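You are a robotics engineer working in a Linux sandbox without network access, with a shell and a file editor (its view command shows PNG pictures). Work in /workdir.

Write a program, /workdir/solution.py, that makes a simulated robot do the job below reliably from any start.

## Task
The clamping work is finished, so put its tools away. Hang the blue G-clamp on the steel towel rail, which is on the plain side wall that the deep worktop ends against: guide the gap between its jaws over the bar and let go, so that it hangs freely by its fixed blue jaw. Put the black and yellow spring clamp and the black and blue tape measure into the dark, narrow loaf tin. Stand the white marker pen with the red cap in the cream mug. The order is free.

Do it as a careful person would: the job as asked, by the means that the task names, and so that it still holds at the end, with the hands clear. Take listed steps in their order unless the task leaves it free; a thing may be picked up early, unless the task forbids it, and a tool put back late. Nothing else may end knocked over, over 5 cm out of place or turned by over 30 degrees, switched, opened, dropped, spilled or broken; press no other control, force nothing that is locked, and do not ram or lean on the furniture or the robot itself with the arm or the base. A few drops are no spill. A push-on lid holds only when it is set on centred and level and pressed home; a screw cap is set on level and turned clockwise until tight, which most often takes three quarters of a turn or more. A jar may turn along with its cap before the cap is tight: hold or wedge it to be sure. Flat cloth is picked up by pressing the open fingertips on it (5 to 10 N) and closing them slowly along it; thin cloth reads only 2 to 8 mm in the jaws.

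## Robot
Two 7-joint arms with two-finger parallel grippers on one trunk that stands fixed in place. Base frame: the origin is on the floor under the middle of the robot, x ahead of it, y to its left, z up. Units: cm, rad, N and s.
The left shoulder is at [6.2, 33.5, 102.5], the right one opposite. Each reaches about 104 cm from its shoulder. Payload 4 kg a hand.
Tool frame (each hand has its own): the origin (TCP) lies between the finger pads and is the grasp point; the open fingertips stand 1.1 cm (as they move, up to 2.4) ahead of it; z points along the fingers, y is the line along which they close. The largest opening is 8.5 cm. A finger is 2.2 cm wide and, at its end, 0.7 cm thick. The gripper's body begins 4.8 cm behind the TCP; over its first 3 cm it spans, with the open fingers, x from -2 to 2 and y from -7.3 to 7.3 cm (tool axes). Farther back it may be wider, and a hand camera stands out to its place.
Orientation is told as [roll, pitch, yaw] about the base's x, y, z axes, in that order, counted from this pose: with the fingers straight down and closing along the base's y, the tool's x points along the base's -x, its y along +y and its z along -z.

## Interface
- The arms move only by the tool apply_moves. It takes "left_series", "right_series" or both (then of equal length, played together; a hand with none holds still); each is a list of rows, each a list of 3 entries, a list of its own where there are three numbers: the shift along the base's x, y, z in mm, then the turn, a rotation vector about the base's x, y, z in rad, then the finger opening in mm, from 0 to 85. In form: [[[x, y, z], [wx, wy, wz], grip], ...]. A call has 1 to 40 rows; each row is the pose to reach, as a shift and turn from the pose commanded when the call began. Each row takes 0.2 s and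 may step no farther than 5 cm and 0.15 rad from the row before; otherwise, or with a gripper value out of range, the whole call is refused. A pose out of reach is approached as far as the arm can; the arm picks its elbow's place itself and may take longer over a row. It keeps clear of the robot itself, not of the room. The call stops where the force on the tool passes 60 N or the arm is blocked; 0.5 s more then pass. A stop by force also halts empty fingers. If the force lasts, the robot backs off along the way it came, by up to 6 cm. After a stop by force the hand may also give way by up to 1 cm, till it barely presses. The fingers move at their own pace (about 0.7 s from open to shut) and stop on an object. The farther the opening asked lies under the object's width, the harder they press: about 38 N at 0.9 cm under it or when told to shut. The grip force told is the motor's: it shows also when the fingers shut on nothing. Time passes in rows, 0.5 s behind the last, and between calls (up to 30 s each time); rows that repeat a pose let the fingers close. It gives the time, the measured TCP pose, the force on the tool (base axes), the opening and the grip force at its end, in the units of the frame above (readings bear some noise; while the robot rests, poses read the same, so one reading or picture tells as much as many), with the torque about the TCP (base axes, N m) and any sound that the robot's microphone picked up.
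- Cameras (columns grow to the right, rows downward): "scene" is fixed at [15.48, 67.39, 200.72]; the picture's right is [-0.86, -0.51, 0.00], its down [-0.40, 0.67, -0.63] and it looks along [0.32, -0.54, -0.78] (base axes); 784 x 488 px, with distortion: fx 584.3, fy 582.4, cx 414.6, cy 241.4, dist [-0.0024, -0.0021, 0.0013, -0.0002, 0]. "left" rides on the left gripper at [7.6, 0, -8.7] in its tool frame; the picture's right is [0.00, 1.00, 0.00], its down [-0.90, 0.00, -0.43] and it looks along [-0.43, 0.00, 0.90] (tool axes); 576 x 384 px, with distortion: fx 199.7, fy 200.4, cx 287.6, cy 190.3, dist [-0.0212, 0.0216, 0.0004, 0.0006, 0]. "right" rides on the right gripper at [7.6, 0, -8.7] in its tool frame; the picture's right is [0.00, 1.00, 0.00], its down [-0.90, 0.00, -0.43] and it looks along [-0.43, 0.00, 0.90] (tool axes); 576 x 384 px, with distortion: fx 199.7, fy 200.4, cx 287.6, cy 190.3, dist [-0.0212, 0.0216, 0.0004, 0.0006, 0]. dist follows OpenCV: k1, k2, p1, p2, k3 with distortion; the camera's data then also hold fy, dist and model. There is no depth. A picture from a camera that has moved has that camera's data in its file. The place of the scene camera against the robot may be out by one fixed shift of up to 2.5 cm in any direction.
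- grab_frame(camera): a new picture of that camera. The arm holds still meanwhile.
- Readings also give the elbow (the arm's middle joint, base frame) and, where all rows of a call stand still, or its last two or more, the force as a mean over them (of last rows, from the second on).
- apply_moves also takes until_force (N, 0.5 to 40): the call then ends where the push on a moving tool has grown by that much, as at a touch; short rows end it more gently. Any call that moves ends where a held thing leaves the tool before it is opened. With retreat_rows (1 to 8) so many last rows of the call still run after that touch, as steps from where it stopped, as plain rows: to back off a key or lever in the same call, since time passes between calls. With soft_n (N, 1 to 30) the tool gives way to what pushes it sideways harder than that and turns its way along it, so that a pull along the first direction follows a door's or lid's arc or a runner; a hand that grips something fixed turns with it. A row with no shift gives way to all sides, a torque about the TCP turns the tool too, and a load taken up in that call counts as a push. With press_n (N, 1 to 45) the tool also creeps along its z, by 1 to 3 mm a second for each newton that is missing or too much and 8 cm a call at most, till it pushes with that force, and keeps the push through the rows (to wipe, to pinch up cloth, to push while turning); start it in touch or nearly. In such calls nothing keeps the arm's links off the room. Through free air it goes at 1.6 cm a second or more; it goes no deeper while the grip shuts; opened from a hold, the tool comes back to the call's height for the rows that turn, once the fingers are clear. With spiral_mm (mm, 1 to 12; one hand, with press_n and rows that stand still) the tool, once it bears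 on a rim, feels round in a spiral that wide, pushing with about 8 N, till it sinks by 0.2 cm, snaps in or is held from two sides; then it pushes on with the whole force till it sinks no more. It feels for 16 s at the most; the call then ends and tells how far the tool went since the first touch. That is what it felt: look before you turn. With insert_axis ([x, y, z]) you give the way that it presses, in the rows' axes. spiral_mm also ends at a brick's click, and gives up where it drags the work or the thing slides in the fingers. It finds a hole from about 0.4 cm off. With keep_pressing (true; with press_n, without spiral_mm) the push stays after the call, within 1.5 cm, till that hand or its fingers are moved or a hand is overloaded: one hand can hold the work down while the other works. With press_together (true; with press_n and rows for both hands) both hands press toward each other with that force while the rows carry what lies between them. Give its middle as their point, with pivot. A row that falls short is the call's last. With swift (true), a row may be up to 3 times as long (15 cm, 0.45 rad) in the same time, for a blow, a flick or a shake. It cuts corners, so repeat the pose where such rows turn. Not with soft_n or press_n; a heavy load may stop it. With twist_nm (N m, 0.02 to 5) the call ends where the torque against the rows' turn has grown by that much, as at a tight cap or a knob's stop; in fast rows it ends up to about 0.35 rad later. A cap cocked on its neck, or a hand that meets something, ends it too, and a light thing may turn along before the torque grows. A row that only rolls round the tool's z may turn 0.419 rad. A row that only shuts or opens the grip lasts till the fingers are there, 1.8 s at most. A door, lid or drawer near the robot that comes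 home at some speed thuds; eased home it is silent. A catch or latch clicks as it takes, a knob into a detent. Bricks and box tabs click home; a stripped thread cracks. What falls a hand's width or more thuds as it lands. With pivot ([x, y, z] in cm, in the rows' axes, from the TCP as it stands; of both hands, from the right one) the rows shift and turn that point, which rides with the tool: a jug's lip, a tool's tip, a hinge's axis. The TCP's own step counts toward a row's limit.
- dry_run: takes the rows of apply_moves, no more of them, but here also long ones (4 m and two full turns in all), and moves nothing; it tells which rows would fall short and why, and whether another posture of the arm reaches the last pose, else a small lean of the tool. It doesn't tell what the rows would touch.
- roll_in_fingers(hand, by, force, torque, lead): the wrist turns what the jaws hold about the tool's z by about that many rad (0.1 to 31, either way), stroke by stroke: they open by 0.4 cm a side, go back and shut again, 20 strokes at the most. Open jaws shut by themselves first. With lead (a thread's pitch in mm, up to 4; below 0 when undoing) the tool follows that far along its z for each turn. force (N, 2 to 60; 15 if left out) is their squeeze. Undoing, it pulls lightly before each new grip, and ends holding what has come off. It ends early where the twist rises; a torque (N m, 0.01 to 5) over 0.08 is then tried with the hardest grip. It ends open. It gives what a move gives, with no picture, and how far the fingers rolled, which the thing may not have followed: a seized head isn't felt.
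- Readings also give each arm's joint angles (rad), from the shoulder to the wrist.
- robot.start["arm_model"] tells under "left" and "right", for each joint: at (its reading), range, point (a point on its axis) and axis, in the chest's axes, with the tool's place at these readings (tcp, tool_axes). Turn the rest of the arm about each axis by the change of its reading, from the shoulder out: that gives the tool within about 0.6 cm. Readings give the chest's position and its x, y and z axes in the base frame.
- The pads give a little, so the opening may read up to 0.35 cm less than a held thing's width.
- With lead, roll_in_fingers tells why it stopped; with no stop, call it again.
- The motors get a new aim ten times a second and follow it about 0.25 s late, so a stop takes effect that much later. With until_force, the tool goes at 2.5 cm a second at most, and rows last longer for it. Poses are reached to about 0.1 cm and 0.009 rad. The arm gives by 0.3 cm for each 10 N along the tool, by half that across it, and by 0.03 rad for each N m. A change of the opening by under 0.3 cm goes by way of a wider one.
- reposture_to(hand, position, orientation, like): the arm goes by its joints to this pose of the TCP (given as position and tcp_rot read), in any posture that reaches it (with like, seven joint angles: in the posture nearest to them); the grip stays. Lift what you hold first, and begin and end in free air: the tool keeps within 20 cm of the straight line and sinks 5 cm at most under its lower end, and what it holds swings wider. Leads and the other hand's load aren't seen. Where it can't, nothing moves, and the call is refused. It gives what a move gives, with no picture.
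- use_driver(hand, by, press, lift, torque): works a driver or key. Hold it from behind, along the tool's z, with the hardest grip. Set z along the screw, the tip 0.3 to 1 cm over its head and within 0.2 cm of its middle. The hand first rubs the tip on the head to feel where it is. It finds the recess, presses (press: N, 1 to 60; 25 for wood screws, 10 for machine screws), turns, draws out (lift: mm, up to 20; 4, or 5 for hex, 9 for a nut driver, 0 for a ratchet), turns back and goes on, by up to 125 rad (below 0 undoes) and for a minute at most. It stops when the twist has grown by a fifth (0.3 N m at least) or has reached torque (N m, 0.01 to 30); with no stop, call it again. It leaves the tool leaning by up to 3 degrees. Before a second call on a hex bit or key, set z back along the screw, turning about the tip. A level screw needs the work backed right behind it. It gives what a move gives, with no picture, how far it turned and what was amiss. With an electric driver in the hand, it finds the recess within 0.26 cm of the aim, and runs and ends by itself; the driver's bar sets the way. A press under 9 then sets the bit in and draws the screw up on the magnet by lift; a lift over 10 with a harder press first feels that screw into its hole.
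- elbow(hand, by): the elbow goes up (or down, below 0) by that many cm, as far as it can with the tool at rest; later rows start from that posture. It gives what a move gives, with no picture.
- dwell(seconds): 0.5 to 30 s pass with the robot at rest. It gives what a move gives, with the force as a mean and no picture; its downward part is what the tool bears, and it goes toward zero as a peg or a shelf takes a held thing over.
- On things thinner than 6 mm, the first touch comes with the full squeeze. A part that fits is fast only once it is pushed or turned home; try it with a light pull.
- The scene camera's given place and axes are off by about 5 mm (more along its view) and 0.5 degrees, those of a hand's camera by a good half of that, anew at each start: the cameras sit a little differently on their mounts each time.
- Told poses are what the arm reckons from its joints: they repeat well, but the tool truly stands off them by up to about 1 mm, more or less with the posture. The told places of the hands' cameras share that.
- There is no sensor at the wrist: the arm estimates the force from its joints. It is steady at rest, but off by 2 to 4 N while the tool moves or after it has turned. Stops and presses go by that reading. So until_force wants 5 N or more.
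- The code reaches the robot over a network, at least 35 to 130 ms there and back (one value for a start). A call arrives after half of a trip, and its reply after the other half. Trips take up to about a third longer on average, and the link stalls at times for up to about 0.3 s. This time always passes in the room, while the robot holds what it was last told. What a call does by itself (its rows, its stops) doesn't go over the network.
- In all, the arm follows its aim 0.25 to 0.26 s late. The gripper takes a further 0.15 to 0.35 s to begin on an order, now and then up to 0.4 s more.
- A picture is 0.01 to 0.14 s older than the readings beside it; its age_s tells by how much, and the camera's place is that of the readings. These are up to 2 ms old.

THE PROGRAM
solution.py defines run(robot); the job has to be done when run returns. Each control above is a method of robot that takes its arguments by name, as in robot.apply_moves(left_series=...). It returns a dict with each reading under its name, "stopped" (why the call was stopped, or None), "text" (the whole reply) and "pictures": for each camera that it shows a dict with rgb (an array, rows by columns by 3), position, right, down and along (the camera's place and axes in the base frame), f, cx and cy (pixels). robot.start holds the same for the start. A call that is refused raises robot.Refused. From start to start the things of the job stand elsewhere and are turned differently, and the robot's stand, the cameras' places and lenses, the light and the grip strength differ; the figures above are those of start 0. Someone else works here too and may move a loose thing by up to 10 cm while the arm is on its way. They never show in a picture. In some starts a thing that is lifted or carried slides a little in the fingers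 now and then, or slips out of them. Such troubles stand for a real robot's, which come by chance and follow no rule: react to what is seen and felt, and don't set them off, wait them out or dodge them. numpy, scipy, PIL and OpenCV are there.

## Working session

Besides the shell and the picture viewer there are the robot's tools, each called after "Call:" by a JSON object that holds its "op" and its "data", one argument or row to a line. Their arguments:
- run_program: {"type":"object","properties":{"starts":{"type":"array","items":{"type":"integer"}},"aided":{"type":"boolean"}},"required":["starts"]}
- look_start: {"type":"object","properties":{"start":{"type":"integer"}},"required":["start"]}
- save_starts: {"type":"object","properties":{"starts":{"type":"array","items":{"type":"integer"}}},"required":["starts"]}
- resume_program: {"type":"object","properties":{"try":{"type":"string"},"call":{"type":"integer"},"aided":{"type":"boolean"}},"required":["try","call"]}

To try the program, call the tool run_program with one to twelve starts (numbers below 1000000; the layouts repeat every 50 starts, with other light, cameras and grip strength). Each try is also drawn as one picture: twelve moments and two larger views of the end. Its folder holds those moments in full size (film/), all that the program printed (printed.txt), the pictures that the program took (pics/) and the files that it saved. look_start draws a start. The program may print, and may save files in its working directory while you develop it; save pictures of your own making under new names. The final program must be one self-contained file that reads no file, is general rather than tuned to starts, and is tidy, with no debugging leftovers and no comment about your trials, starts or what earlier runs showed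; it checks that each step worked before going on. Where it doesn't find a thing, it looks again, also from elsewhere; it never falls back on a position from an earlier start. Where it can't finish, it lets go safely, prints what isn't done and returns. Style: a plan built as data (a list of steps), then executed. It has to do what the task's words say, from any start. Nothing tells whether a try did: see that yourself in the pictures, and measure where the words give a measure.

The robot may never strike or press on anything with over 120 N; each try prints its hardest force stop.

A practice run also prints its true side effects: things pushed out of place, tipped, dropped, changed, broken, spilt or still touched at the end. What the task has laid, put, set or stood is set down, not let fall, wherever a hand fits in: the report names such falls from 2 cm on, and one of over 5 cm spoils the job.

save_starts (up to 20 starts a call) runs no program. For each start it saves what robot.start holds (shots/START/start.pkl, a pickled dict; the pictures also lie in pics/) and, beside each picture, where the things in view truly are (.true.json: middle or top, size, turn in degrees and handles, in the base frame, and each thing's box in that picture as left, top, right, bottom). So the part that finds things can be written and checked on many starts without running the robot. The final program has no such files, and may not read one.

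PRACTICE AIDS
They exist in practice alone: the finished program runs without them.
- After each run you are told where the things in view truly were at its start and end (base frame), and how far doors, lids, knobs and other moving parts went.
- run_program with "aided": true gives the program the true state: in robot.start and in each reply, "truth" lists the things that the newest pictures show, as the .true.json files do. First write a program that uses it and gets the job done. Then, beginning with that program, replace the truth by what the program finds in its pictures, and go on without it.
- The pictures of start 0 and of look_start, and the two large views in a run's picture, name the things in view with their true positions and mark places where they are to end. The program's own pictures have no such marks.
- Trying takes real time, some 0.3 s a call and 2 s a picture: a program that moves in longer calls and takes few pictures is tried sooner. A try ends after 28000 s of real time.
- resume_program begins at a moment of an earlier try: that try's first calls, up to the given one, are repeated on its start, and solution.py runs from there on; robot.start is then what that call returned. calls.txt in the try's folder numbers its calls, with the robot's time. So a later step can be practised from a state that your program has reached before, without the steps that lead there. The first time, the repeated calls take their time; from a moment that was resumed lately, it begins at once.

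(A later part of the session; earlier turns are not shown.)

View /workdir/view/sc0.png

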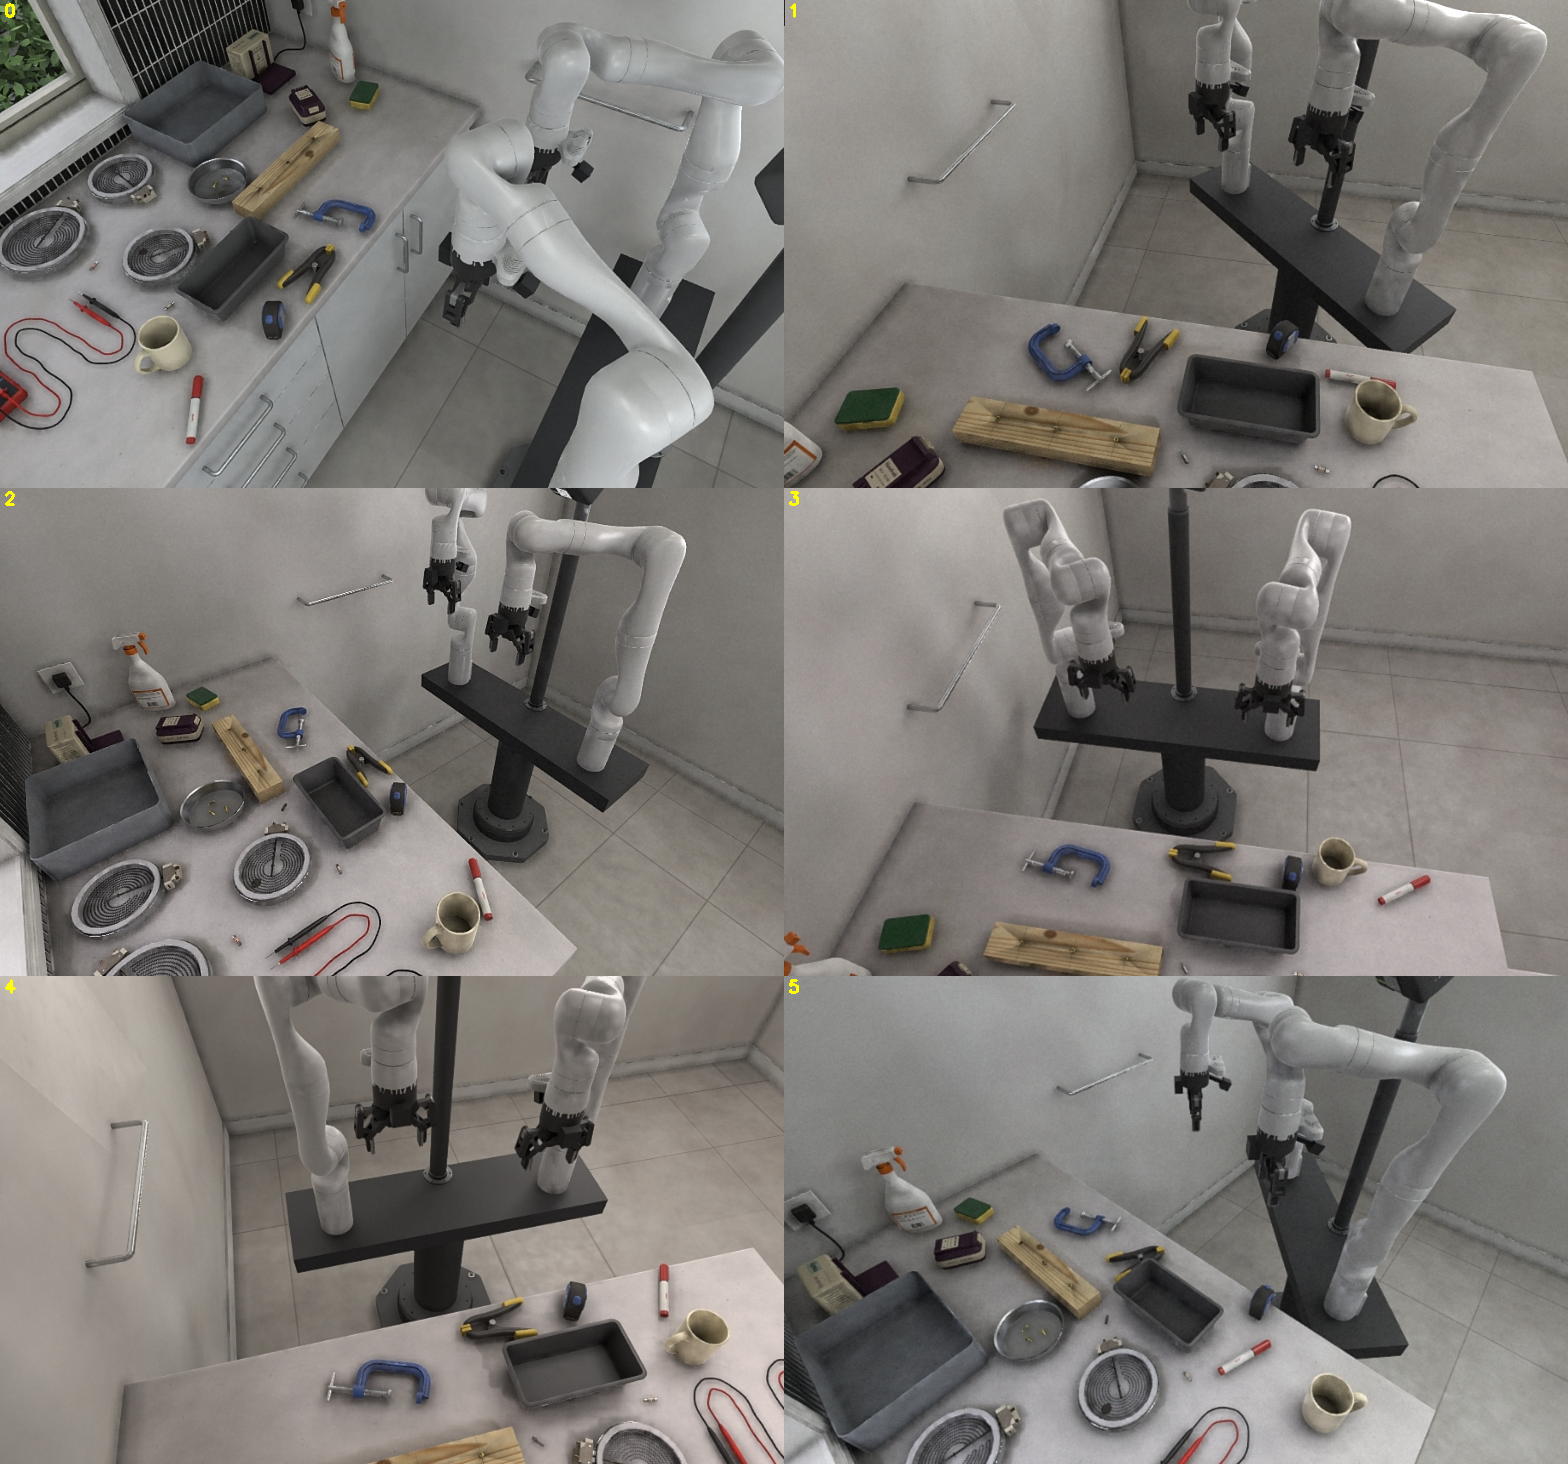

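View /workdir/view/sc6.png

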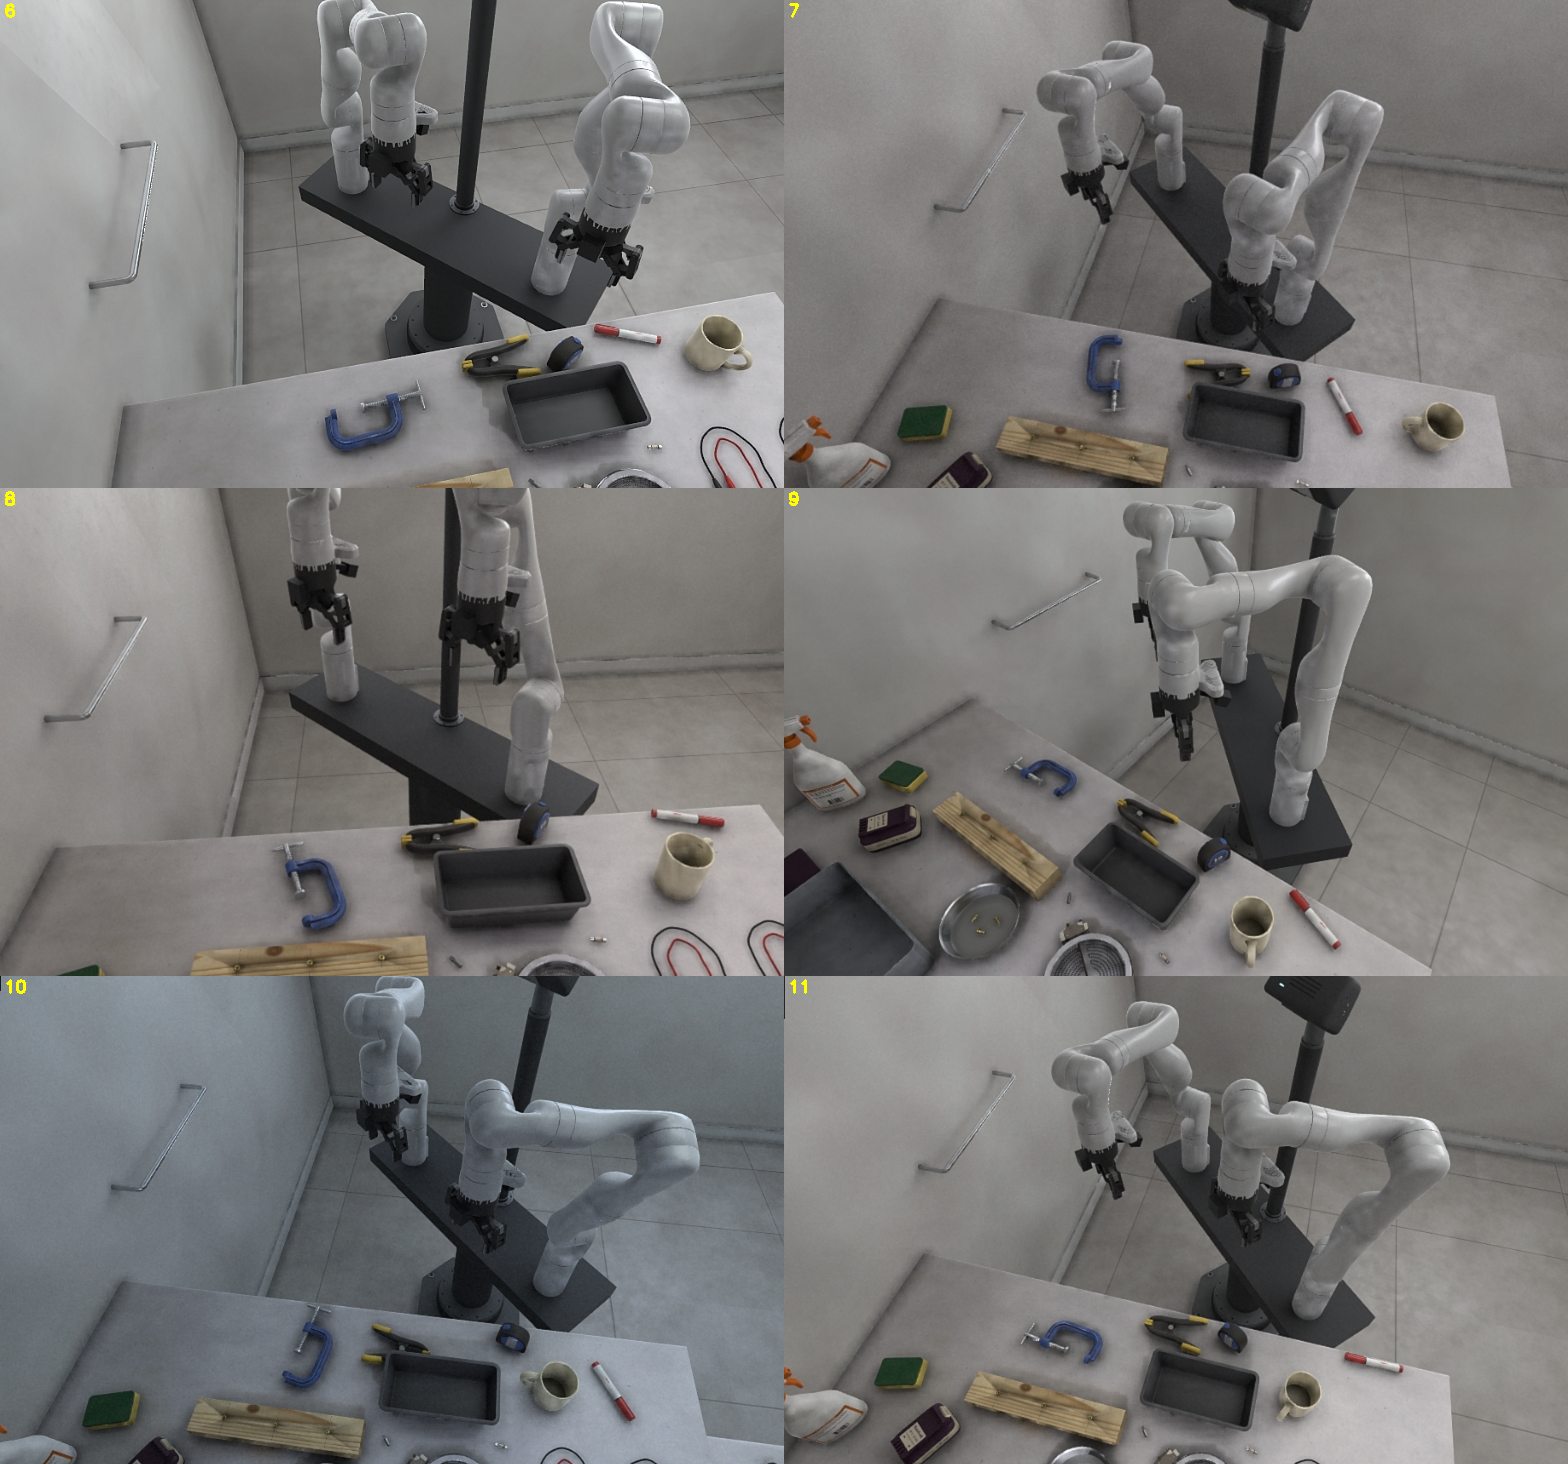

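View /workdir/view/sc24.png

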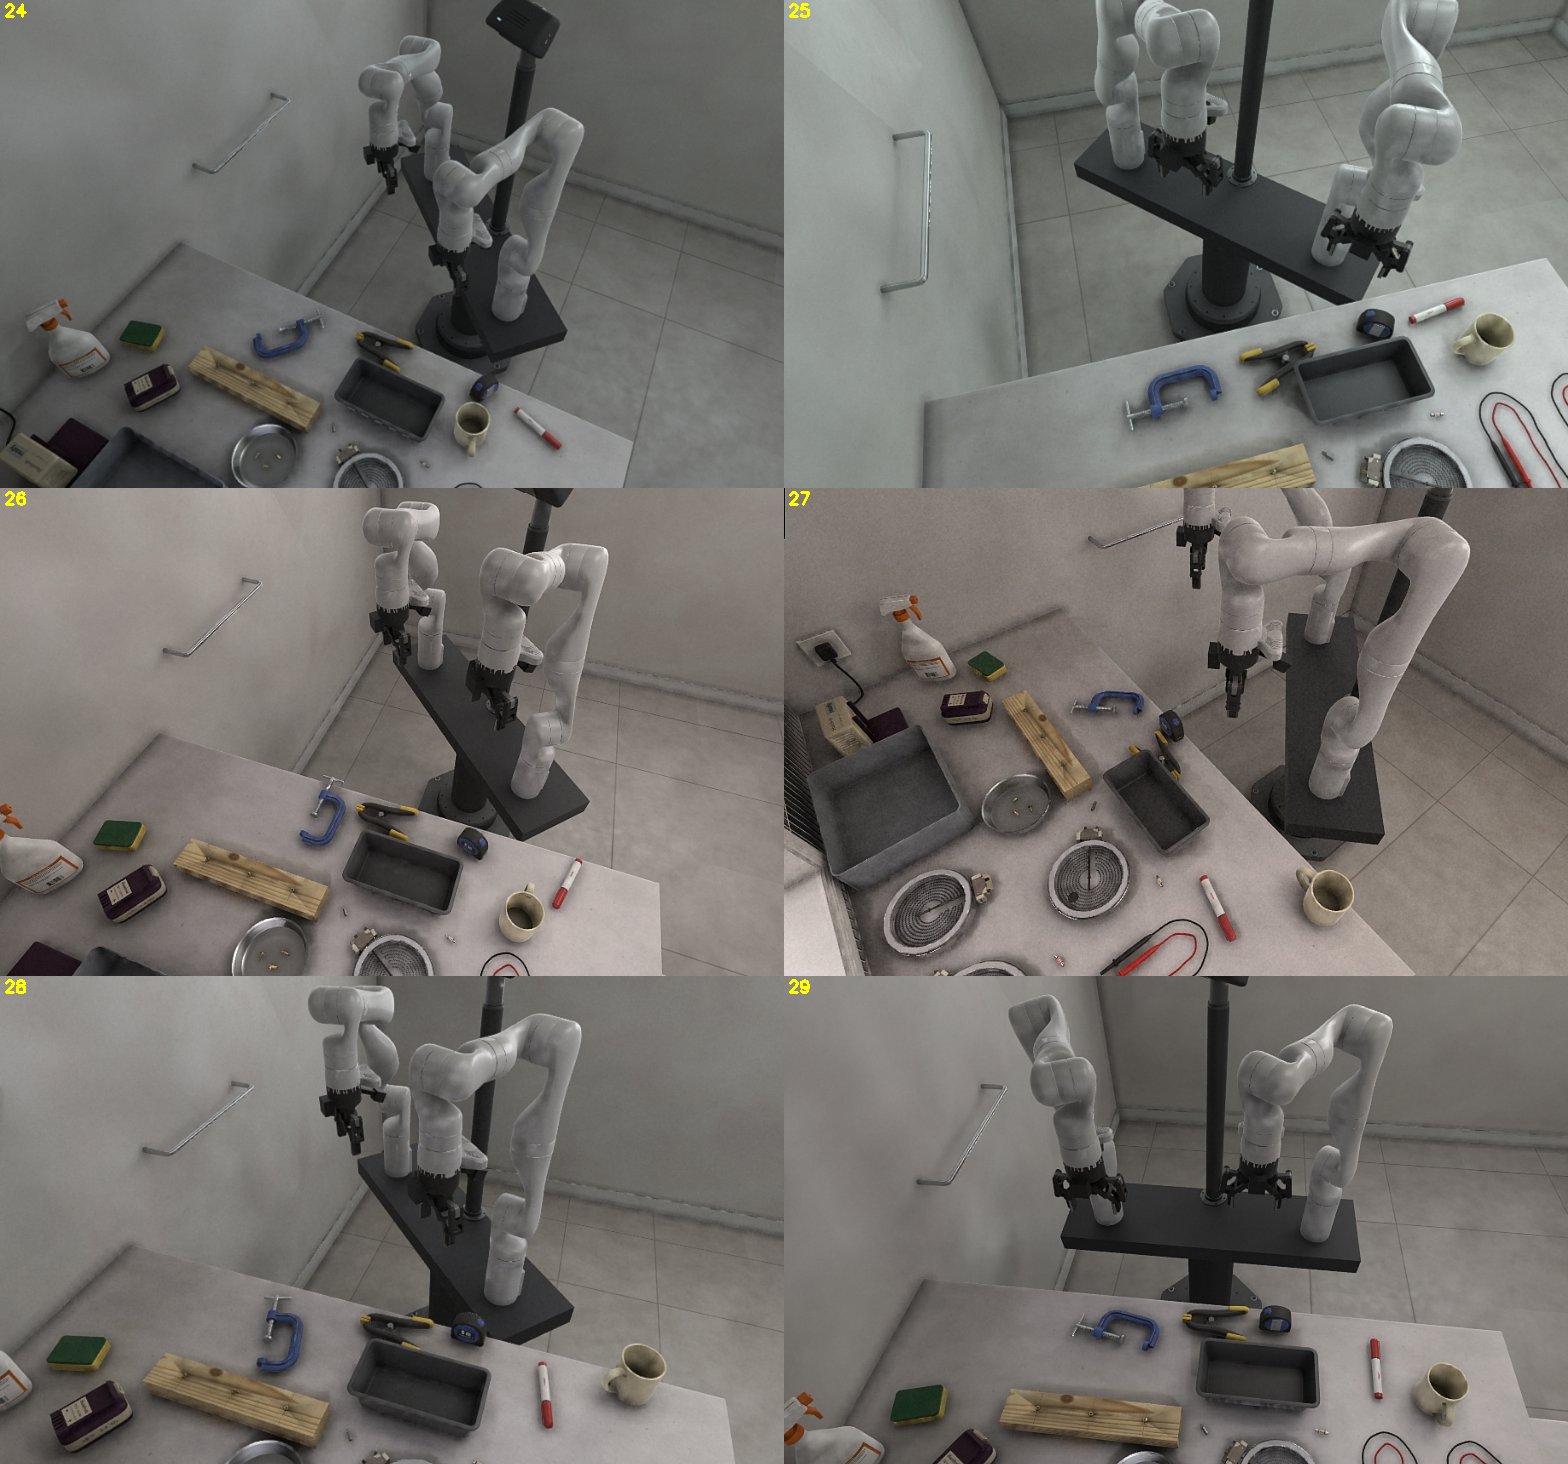

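```bash
cd /workdir; cat > dev.py <<'E'
import json,pickle,os,numpy as np
def load(s):
    d=pickle.load(open(f'/workdir/shots/{s}/start.pkl','rb'))
    T={}
    for c in ['scene','left','right']:
        for t in json.load(open(f'/workdir/shots/{s}/pics/000_{c}.true.json'))['things']: T.setdefault(t['name'],t)
    return d,T
SS=sorted(int(s) for s in os.listdir('/workdir/shots'))
E
python3 -c "
from dev import *
for s in SS:
    d,T=load(s)
    t=T['loaf tin']; a=np.radians(t['yaw']+90); R=np.array([[np.cos(a),-np.sin(a)],[np.sin(a),np.cos(a)]]); o=np.array(t['centre'][:2])
    f=lambda p:np.round(R.T@(np.array(p[:2])-o),1).tolist()
    out=f'{s:2d} {t[\"yaw\"]+90:3.0f} rob{f([0,0])}'
    for n in ['g clamp','spring clamp','tape measure','marker pen','mug','towel rail']:
        if n in T:
            u=T[n]; out+=f' {n[:2]}{f(u.get(\"centre\",u.get(\"top\")))}{(u[\"yaw\"]-t[\"yaw\"]-90+180)%360-180:.0f}'
    g=T['g clamp']; a=np.radians(g['yaw']); Rg=np.array([[np.cos(a),-np.sin(a)],[np.sin(a),np.cos(a)]])
    out+=' gh'+str(np.round(Rg.T@(np.array(g['handles'][0][:2])-g['centre'][:2]),1))
    g=T['spring clamp']; a=np.radians(g['yaw']); Rg=np.array([[np.cos(a),-np.sin(a)],[np.sin(a),np.cos(a)]])
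    out+=' sh'+str(np.round(Rg.T@(np.array(g['handles'][0][:2])-g['centre'][:2]),1))
    print(out)
"
```

```text
 0   0 rob[-89.0, -20.0] g [-8.1, -26.9]-168 sp[-11.3, -10.2]-90 ta[-14.9, 5.3]121 ma[-13.7, 28.5]-52 mu[-1.0, 22.0]90 to[-54.0, -77.5]-90 gh[2.5 3.9] sh[-3.7 -2.2]
 1  45 rob[-74.0, 15.0] g [-4.7, -38.2]-127 sp[-8.2, -20.6]-16 ta[-15.8, 5.8]-35 ma[-10.0, 21.6]87 mu[-1.0, 22.1]90 to[-53.9, -77.5]-90 gh[2.5 3.9] sh[-3.7 -2.2]
 2   0 rob[-89.0, -10.0] g [-5.1, -37.1]-123 sp[-11.3, -10.2]-90 ta[-13.0, 7.3]46 ma[-12.7, 36.8]-120 to[-54.0, -77.5]-90 gh[2.4 3.8] sh[-3.7 -2.2]
 3   0 rob[-74.0, -25.0] g [-7.5, -40.5]81 sp[-11.3, -10.1]-90 ta[-12.2, 11.1]-5 ma[-12.5, 37.0]122 mu[-15.1, 19.9]84 to[-54.0, -77.5]-90 gh[2.4 3.8] sh[-3.6 -2.2]
 4   0 rob[-69.0, -5.0] g [-6.6, -36.2]70 sp[-11.3, -10.2]-90 ta[-14.2, 7.8]-29 ma[-12.8, 29.4]150 mu[0.8, 27.1]-89 to[-54.0, -77.5]-90 gh[2.4 3.9] sh[-3.7 -2.2]
 5  45 rob[-68.9, 10.0] g [-6.7, -40.5]-69 sp[-7.6, -19.6]157 ta[-16.1, 16.2]-173 ma[-2.8, 21.0]161 mu[-3.2, 39.4]131 to[-53.9, -77.5]-90 gh[2.5 3.8] sh[-3.7 -2.2]
 6  45 rob[-68.9, -5.0] g [-6.7, -36.4]-86 sp[-11.2, -10.1]-90 ta[-11.5, 3.4]117 ma[-14.6, 18.8]-113 mu[-7.1, 32.6]33 to[-53.9, -77.5]-90 gh[2.4 3.8] sh[-3.6 -2.2]
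 7  45 rob[-69.0, -10.0] g [-6.9, -33.7]-166 sp[-12.9, -8.1]107 ta[-13.1, 8.0]-70 ma[-9.5, 22.1]31 to[-54.0, -77.6]-90 gh[2.4 3.8] sh[-3.6 -2.2]
 8  45 rob[-69.0, -4.9] g [-5.9, -34.6]18 sp[-11.3, -10.0]-90 ta[-15.2, 8.4]138 ma[-15.5, 39.8]74 mu[-1.3, 31.3]120 to[-54.0, -77.5]-90 gh[2.4 3.8] sh[-3.6 -2.2]
 9  45 rob[-74.0, -5.0] g [-9.1, -40.6]92 sp[-11.4, -10.1]-90 ta[-14.4, 10.1]158 ma[-14.8, 34.4]-112 mu[-4.2, 25.2]30 to[-54.0, -77.5]-90 gh[2.5 3.8] sh[-3.7 -2.1]
10  45 rob[-68.9, 10.0] g [-7.1, -31.2]-9 sp[-11.1, -10.3]83 ta[-14.6, 15.8]-108 ma[-5.7, 38.0]31 mu[-3.5, 24.3]-98 to[-53.9, -77.5]-90 gh[2.5 3.8] sh[-3.6 -2.2]
11  45 rob[-64.0, 5.0] g [-4.3, -35.9]83 sp[-11.2, -10.1]-90 ta[-14.7, 4.7]-117 ma[-17.4, 38.9]-89 mu[-4.3, 21.8]-31 to[-54.0, -77.5]-90 gh[2.4 3.9] sh[-3.7 -2.3]
12   0 rob[-79.0, 0.0] g [-7.2, -34.7]112 sp[-11.3, -10.1]-90 ta[-4.4, 18.0]88 ma[-5.5, 27.0]-22 mu[1.7, 37.8]104 to[-54.0, -77.5]-90 gh[2.5 3.8] sh[-3.6 -2.2]
13  45 rob[-68.9, 20.0] g [-5.3, -38.4]167 sp[-11.2, -10.1]-90 ta[-15.1, 13.5]109 ma[-0.4, 23.8]-15 mu[-7.1, 39.3]63 to[-54.0, -77.4]-90 gh[2.5 3.8] sh[-3.6 -2.2]
14   0 rob[-69.0, -20.0] g [-6.2, -41.2]156 sp[-12.3, -19.7]-14 ta[-11.8, 6.8]-106 ma[-7.5, 20.9]-154 mu[-0.6, 33.8]148 to[-54.0, -77.5]-90 gh[2.5 3.8] sh[-3.7 -2.3]
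15  45 rob[-79.1, -10.0] g [-8.8, -33.9]128 sp[-11.4, -10.1]-90 ta[-14.8, 11.9]172 ma[-12.7, 25.7]-46 to[-54.0, -77.5]-90 gh[2.6 3.8] sh[-3.6 -2.2]
16   0 rob[-74.0, -25.0] g [-9.2, -29.7]144 sp[-12.1, -10.5]74 ta[-15.2, 4.6]84 ma[-14.2, 37.8]172 mu[-5.1, 22.2]41 to[-54.0, -77.5]-90 gh[2.4 3.8] sh[-3.6 -2.2]
17  45 rob[-68.9, 20.0] g [-9.0, -42.8]69 sp[-12.2, -17.1]100 ta[-10.5, 8.4]-84 ma[-7.5, 17.4]8 mu[-1.1, 28.6]-90 to[-54.0, -77.4]-90 gh[2.5 3.8] sh[-3.7 -2.1]
18  45 rob[-74.0, -5.0] g [-8.2, -33.5]-42 sp[-11.4, -10.1]-90 ta[-11.3, 8.5]-94 ma[-5.1, 39.0]-65 mu[-5.2, 19.3]7 to[-54.0, -77.5]-90 gh[2.4 3.9] sh[-3.7 -2.1]
19   0 rob[-69.0, -20.0] g [-6.0, -33.6]-2 sp[-11.3, -10.2]-90 ta[-11.2, 7.4]-86 ma[-5.5, 24.7]-57 mu[-8.6, 43.3]-36 to[-54.0, -77.5]-90 gh[2.5 3.8] sh[-3.7 -2.2]
20  45 rob[-79.0, 20.0] g [-7.1, -36.3]122 sp[-11.2, -10.1]-90 ta[-14.9, 8.0]-110 ma[0.2, 35.6]-119 mu[-6.3, 19.3]94 to[-54.0, -77.4]-90 gh[2.5 3.9] sh[-3.7 -2.3]
21   0 rob[-74.0, 0.0] g [-5.7, -35.9]-113 sp[-11.3, -10.1]-90 ta[-10.6, 6.0]-79 ma[-12.5, 35.5]92 mu[-0.9, 35.3]-74 to[-54.0, -77.5]-90 gh[2.5 3.9] sh[-3.6 -2.2]
22   0 rob[-74.0, -5.0] g [-7.0, -38.0]79 sp[-13.2, -9.0]-65 ta[-11.2, 20.3]71 ma[-6.9, 37.6]-28 mu[0.8, 27.6]-91 to[-54.0, -77.5]-90 gh[2.4 3.8] sh[-3.7 -2.2]
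23   0 rob[-69.0, -10.0] g [-6.1, -40.3]-148 sp[-13.1, -13.9]87 ta[-13.4, 7.7]-46 ma[-13.6, 17.2]-4 mu[-4.1, 42.8]4 to[-54.0, -77.5]-90 gh[2.4 3.9] sh[-3.7 -2.2]
24  45 rob[-79.0, -5.0] g [-5.7, -34.5]-42 sp[-11.3, -10.2]-90 ta[-14.4, 19.5]-27 ma[-11.2, 34.9]72 mu[-3.0, 20.4]23 to[-54.0, -77.6]-90 gh[2.5 3.8] sh[-3.7 -2.2]
25  45 rob[-68.9, -5.0] g [-7.6, -36.3]91 sp[-11.2, -13.2]100 ta[-11.5, 9.1]-123 ma[-12.0, 24.5]97 mu[-2.1, 28.4]-89 to[-53.9, -77.5]-90 gh[2.4 3.8] sh[-3.6 -2.2]
26  45 rob[-74.0, 4.9] g [-10.3, -25.3]2 sp[-11.3, -10.2]-90 ta[-13.2, 13.0]69 ma[-11.5, 36.2]-18 mu[1.1, 26.7]174 to[-54.0, -77.6]-90 gh[2.5 3.8] sh[-3.7 -2.1]
27  45 rob[-74.0, -5.0] g [-8.3, -35.4]138 sp[-11.1, -11.2]89 ta[-16.8, -17.4]89 ma[2.8, 25.4]77 mu[-14.0, 36.3]-86 to[-54.0, -77.5]-90 gh[2.4 3.9] sh[-3.6 -2.2]
28  45 rob[-74.0, -10.0] g [-5.4, -33.4]20 sp[-11.4, -10.1]-90 ta[-17.4, 5.7]87 ma[-8.4, 23.0]12 to[-54.0, -77.5]-90 gh[2.4 3.8] sh[-3.7 -2.1]
29   0 rob[-64.0, -15.0] g [-9.3, -32.4]79 sp[-11.3, -10.1]-90 ta[-14.7, 4.0]-90 ma[-6.2, 26.5]177 mu[-0.7, 37.5]-2 to[-54.0, -77.5]-90 gh[2.4 3.8] sh[-3.6 -2.2]
30   0 rob[-74.0, 0.0] g [-9.0, -33.3]176 sp[-11.3, -10.2]-90 ta[-13.6, 9.1]-167 ma[-9.3, 33.1]91 mu[-15.8, 18.4]-7 to[-54.0, -77.5]-90 gh[2.4 3.9] sh[-3.7 -2.2]
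31  45 rob[-68.9, 20.0] g [-7.6, -37.9]126 sp[-11.2, -10.1]-90 ta[-16.7, 7.8]87 ma[-11.2, 19.4]-99 mu[-2.2, 36.4]19 to[-54.0, -77.4]-90 gh[2.5 3.8] sh[-3.6 -2.2]
32   0 rob[-74.0, -5.0] g [-8.7, -28.5]-177 sp[-11.3, -10.2]-90 ta[-15.5, 9.9]16 ma[-2.6, 25.5]177 mu[-7.6, 39.9]101 to[-54.0, -77.5]-90 gh[2.4 3.9] sh[-3.7 -2.2]
33  45 rob[-79.0, 20.0] g [-4.0, -30.5]158 sp[-10.9, -11.3]-92 ta[-13.9, 9.5]90 ma[-17.5, 30.8]82 mu[-4.8, 28.7]-171 to[-54.0, -77.5]-90 gh[2.5 3.8] sh[-3.7 -2.2]
34  45 rob[-79.0, -0.1] g [-7.3, -42.8]78 sp[-9.2, -22.1]155 ta[-13.7, 28.4]-23 ma[-3.7, 40.2]-51 mu[-0.3, 24.0]89 to[-54.0, -77.6]-90 gh[2.5 3.9] sh[-3.7 -2.2]
35  45 rob[-79.0, -5.0] g [-8.0, -36.3]100 sp[-11.3, -10.2]-90 ta[-11.7, 7.6]142 ma[-6.9, 36.0]-26 mu[-9.1, 24.7]-88 to[-54.0, -77.5]-90 gh[2.4 3.9] sh[-3.7 -2.1]
36  45 rob[-69.0, 10.0] g [-9.6, -37.6]7 sp[-11.3, -10.0]-90 ta[-11.7, 6.8]139 ma[-14.1, 23.8]-97 mu[-1.2, 27.4]136 to[-54.0, -77.5]-90 gh[2.5 3.8] sh[-3.6 -2.2]
37  45 rob[-68.9, 20.0] g [-6.7, -34.2]66 sp[-11.2, -10.1]-90 ta[-11.4, 4.0]121 ma[-14.1, 16.5]43 mu[-5.2, 38.7]57 to[-54.0, -77.4]-90 gh[2.4 3.9] sh[-3.6 -2.2]
38  45 rob[-74.0, -10.0] g [-9.3, -39.0]-115 sp[-11.4, -10.1]-90 ta[-15.8, 21.6]-146 ma[-11.5, 43.5]81 mu[-2.1, 24.8]93 to[-54.0, -77.5]-90 gh[2.4 3.9] sh[-3.7 -2.1]
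39  45 rob[-79.0, -5.0] g [-8.7, -40.8]-56 sp[-12.1, -8.3]-84 ta[-13.7, 4.2]0 ma[-11.0, 25.0]-102 mu[-0.3, 24.6]-79 to[-54.0, -77.6]-90 gh[2.4 3.8] sh[-3.6 -2.2]
```

```bash
cd /workdir; cat > xlib.py <<'E'
import numpy as np, cv2, pickle, time
from scipy.spatial.transform import Rotation as Rot
R0=np.diag([-1.,1,-1])
def rot_of(rpy): return Rot.from_euler('xyz',rpy).as_matrix()@R0
def rpy_of(R): return Rot.from_matrix(R@R0.T).as_euler('xyz')
def rv(v): return Rot.from_rotvec(v).as_matrix()
def unit(v): v=np.array(v,float); return v/np.linalg.norm(v)
class X:
    def __init__(s,robot):
        s.r=robot; s.last=robot.start
        s.p={h:np.array(robot.start[h+'_position']) for h in('left','right')}
        s.R={h:rot_of(robot.start[h+'_tcp_rot']) for h in('left','right')}
        s.g={'left':85,'right':85}; s.log=[]
    def sync(s,h):
        s.p[h]=np.array(s.last[h+'_position']); s.R[h]=rot_of(s.last[h+'_tcp_rot'])
    def rows(s,h,p,R,g,step=4,astep=.13):
        d=np.array(p)-s.p[h]; w=Rot.from_matrix(R@s.R[h].T).as_rotvec()
        n=int(max(1,np.ceil(np.linalg.norm(d)/step),np.ceil(np.linalg.norm(w)/astep)))
        return [[(d*10*k/n).tolist(),(w*k/n).tolist(),g] for k in range(1,n+1)]
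    def move(s,h,p,R=None,g=None,step=4,hold=0,**kw):
        R=s.R[h] if R is None else R
        g=s.g[h] if g is None else g
        rows=s.rows(h,p,R,g,step); rows+=[rows[-1]]*hold
        s.last=s.r.apply_moves(**{h+'_series':rows},**kw); s.g[h]=g
        s.p[h]=np.array(p,float); s.R[h]=R
        e=np.linalg.norm(np.array(s.last[h+'_position'])-p)
        print(h,'move',np.round(p,1),'err %.2f'%e,s.last['stopped'],s.last[h+'_joint angles'],s.last[h+'_elbow'],s.last[h+'_gripper_width'],s.last[h+'_ft_force'],'t',s.last['time_s'])
        if e>1 or s.last['stopped']: s.sync(h); print(s.last['text'])
        return s.last
    def look(s,cam,tag=''):
        r=s.r.grab_frame(camera=cam); s.log.append((tag,cam,r)); return r
    def save(s): pickle.dump(s.log,open('log.pkl','wb'))
def camera_pose(eye,target,up):
    al=unit(np.array(target)-eye); ri=unit(np.cross(al,up)); dn=np.cross(al,ri)
    Cw=np.stack([ri,dn,al],1); Ct=np.stack([[0,1,0],unit([-.903,0,-.43]),unit([-.43,0,.903])],1)
    R=Cw@Ct.T
    return np.array(eye)-R@np.array([7.6,0,-8.7]),R
def truth(r): return {t['name']:t for t in r['truth']} if isinstance(r['truth'],list) else r['truth']
E
cat > e1.py <<'E'
def run(robot):
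    x=X(robot)
    print(robot.start['truth'])
    T=truth(robot.start)
    def view(h,name,offs):
        c=np.array(T[name].get('centre',T[name].get('top')))
        for dx,dy,z,tilt in offs:
            R=rv([0,tilt,0])@R0
            eye=np.array([c[0]+dx,c[1]+dy,z])
            x.move(h,eye-R@np.array([7.6,0,-8.7]),R)
            r=x.look(h,name)
    view('right','g clamp',[(0,0,118,0),(0,0,108,0),(-3,0,104,0),(-2,-6,104,0),(-2,6,104,0)])
    print(x.log[-1][2].keys(), x.log[-1][2]['text'])
    x.move('right',x.p['right']+[0,0,15])
    view('right','spring clamp',[(0,0,118,0),(-2,0,111,0)])
    x.move('right',x.p['right']+[0,0,10])
    x.move('right',[35,-25,120])
    view('left','tape measure',[(0,0,125,0),(-1,0,112,0),(-1,7,112,0)])
    view('left','loaf tin',[(0,0,125,0),(-8,0,118,0)])
    view('left','marker pen',[(0,0,125,0),(-2,0,113,0)])
    view('left','mug',[(0,0,125,0),(-2,0,115,0),(-14,0,120,0)])
    d=robot.dry_run(right_series=[[[800,0,0],[0,0,0],85]]); print(d)
    d=robot.dry_run(right_series=[[[0,0,0],[0,0,1.5],85]]); print(d)
    d=robot.dry_run(right_series=[[[0,0,0],[0,0,-1.5],85]]); print(d)
    for eye,tg in [([10,-35,128],[10,-62,110]),([20,-42,122],[20,-62,108]),([20,-50,128],[20,-62,108])]:
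        p,R=camera_pose(eye,tg,[0,0,1])
        R=rv([0,0,-1.57])@R0
        R=rv([-0.5,0,0])@R
        p=np.array(eye)-R@np.array([7.6,0,-8.7])
        x.move('right',p,R); x.look('right','rail')
    x.look('scene')
    x.save()
E
cat xlib.py e1.py > solution.py
```

```text
(no output)
```

Call:
{"op": "run_program", "data": {
  "starts": [29],
  "aided": true
}}

```text
start 29: the program ran to its end; ended at 37 s after 47 calls; force stops 0; side effects: none; picture: runs/003_start29/film.png
truly, at the start (base frame, cm): spring clamp middle [52.7, 4.9, 91.2], turned -90.0 degrees; loaf tin middle [64.0, 15.0, 93.5], turned -90.0 degrees; tape measure middle [49.3, 19.0, 93.3], turned -90.0 degrees; marker pen middle [57.8, 41.5, 90.9], turned 177.0 degrees; mug top [63.3, 52.5, 90.7], turned -2.0 degrees; g clamp middle [54.7, -17.4, 91.3], turned 79.0 degrees; towel rail top [10.0, -62.5, 110.7], turned -90.0 degrees; support batten middle [75.5, -18.0, 92.2], turned -90.0 degrees
truly, at the end (base frame, cm): spring clamp middle [52.7, 4.9, 91.2], turned -90.0 degrees; loaf tin middle [64.0, 15.0, 93.5], turned -90.0 degrees; tape measure middle [49.3, 19.0, 93.3], turned -90.0 degrees; marker pen middle [57.8, 41.5, 90.9], turned 177.0 degrees; g clamp middle [54.7, -17.4, 91.3], turned 79.0 degrees; towel rail top [10.0, -62.5, 110.7], turned -90.0 degrees; mug middle [65.1, 52.4, 94.7], turned -2.0 degrees; black test lead middle [80.7, 50.2, 90.5]; red lead plug middle [82.3, 60.8, 94.3], turned -90.0 degrees; black lead plug middle [82.3, 63.2, 94.3], turned -90.0 degrees; red test lead middle [84.2, 50.2, 90.5]; 13 amp fuse middle [72.7, 28.8, 90.3], turned -10.0 degrees; meter dial middle [87.8, 62.0, 93.9], turned to 0.0 degrees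 (shut 0.0, open 165.0); red test probe middle [86.7, 39.0, 90.7], turned -90.0 degrees; black test probe middle [86.7, 36.6, 90.7], turned -90.0 degrees; multimeter middle [89.0, 62.0, 91.9], turned -90.0 degrees
truly, parts that move: spare battery release button turns from 0 (shut) to 14 (open) degrees: -0 at the start, -0 to -0 on the way, -0 at the end; top tool drawer slides from 0 (shut) to 420 (open) mm: 0 at the start, 0 to 0 on the way, 0 at the end; meter dial turns from 0 (shut) to 165 (open) degrees: 0 at the start, 0 to 0 on the way, 0 at the end
 'tilt': 0, 'foot_top_z': [90.0, 97.0]}, {'name': 'tape measure', 'centre': [49.3, 19.0, 93.3], 'size': [7.2, 3.2, 6.7], 'yaw': -90.0, 'tilt': 1, 'foot_top_z': [90.0, 96.7]}, {'name': 'marker pen', 'centre': [57.8, 41.5, 90.9], 'size': [13.5, 2.0, 1.8], 'yaw': 177.0, 'tilt': 0, 'foot_top_z': [90.0, 91.8]}, {'name': 'g clamp', 'centre': [54.7, -17.4, 91.3], 'size': [19.4, 9.9, 2.7], 'yaw': 79.0, 'tilt': 0, 'foot_top_z': [90.0, 92.7], 'handles': [[51.4, -14.3, 91.0]]}, {'name': 'towel rail', 'top': [10.0, -62.5, 110.7], 'size': [1.6, 34.0], 'yaw': -90.0}, {'name': 'mug', 'centre': [65.1, 52.4, 94.7], 'size': [11.6, 7.8, 9.5], 'yaw': -2.0, 'tilt': 0, 'foot_top_z': [90.0, 99.5], 'handles': [[70.4, 52.3, 95.5]]}, {'name': 'black test lead', 'centre': [80.7, 50.2, 90.5], 'corners': [[96.1, 50.0, 90.2], [81.0, 63.2, 94.4], [71.4, 58.8, 90.2], [76.5, 36.7, 90.2]], 'top_z': 94.4}, {'name': 'red lead plug', 'centre': [82.3, 60.8, 94.3], 'size': [1.0, 1.8, 1.8], 'yaw': -90.0, 'tilt': 0, 'foot_top_z': [93.4, 95.2]}, {'name': 'black lead plug', 'centre': [82.3, 63.2, 94.3], 'size': [1.0, 1.8, 1.8], 'yaw': -90.0, 'tilt': 0, 'foot_top_z': [93.4, 95.2]}, {'name': 'red test lead', 'centre': [84.2, 50.2, 90.5], 'corners': [[97.5, 47.4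, 90.2], [97.5, 52.3, 90.2], [74.2, 59.1, 90.3], [74.5, 40.6, 90.2]], 'top_z': 94.4}, {'name': '13 amp fuse', 'centre': [72.7, 28.8, 90.3], 'size': [0.6, 0.6, 2.5], 'yaw': -10.0, 'tilt': 90, 'foot_top_z': [89.9, 90.7]}, {'name': 'meter dial', 'centre': [87.8, 62.0, 93.9], 'moves': 'turns', 'axis': [0.0, 0.0, -1.0], 'pivot': [87.8, 62.0, 93.3], 'now': 0.0, 'shut_open': [0.0, 165.0]}, {'name': 'red test probe', 'centre': [86.7, 39.0, 90.7], 'size': [1.6, 1.4, 13.0], 'yaw': -90.0, 'tilt': 88, 'foot_top_z': [89.8, 91.6]}, {'name': 'black test probe', 'centre': [86.7, 36.6, 90.7], 'size': [1.6, 1.4, 13.0], 'yaw': -90.0, 'tilt': 88, 'foot_top_z': [89.8, 91.6]}, {'name': 'multimeter', 'centre': [89.0, 62.0, 91.9], 'size': [7.9, 16.0, 3.9], 'yaw': -90.0, 'tilt': 0, 'foot_top_z': [90.0, 93.9]}], 'pictures': {}}
right move [ 10.  -45.8 124. ] err 0.05 None [-0.892, -0.663, -0.134, 1.705, 0.271, 1.728, 2.436] [-10.69, -13.08, 135.59] 8.51 [-0.8, -1.9, 1.2] t 34.2
right move [ 20.  -52.8 118. ] err 0.12 None [-0.963, -0.426, -0.29, 1.838, 0.269, 1.4, 2.25] [-4.49, -18.9, 140.72] 8.51 [-1.1, -1.2, 3.6] t 35.7
right move [ 20.  -60.8 124. ] err 0.03 None [-0.941, -0.269, -0.108, 1.573, 0.297, 1.461, 2.431] [-1.12, -24.19, 143.0] 8.51 [-0.4, 0.3, 3.0] t 36.9
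```

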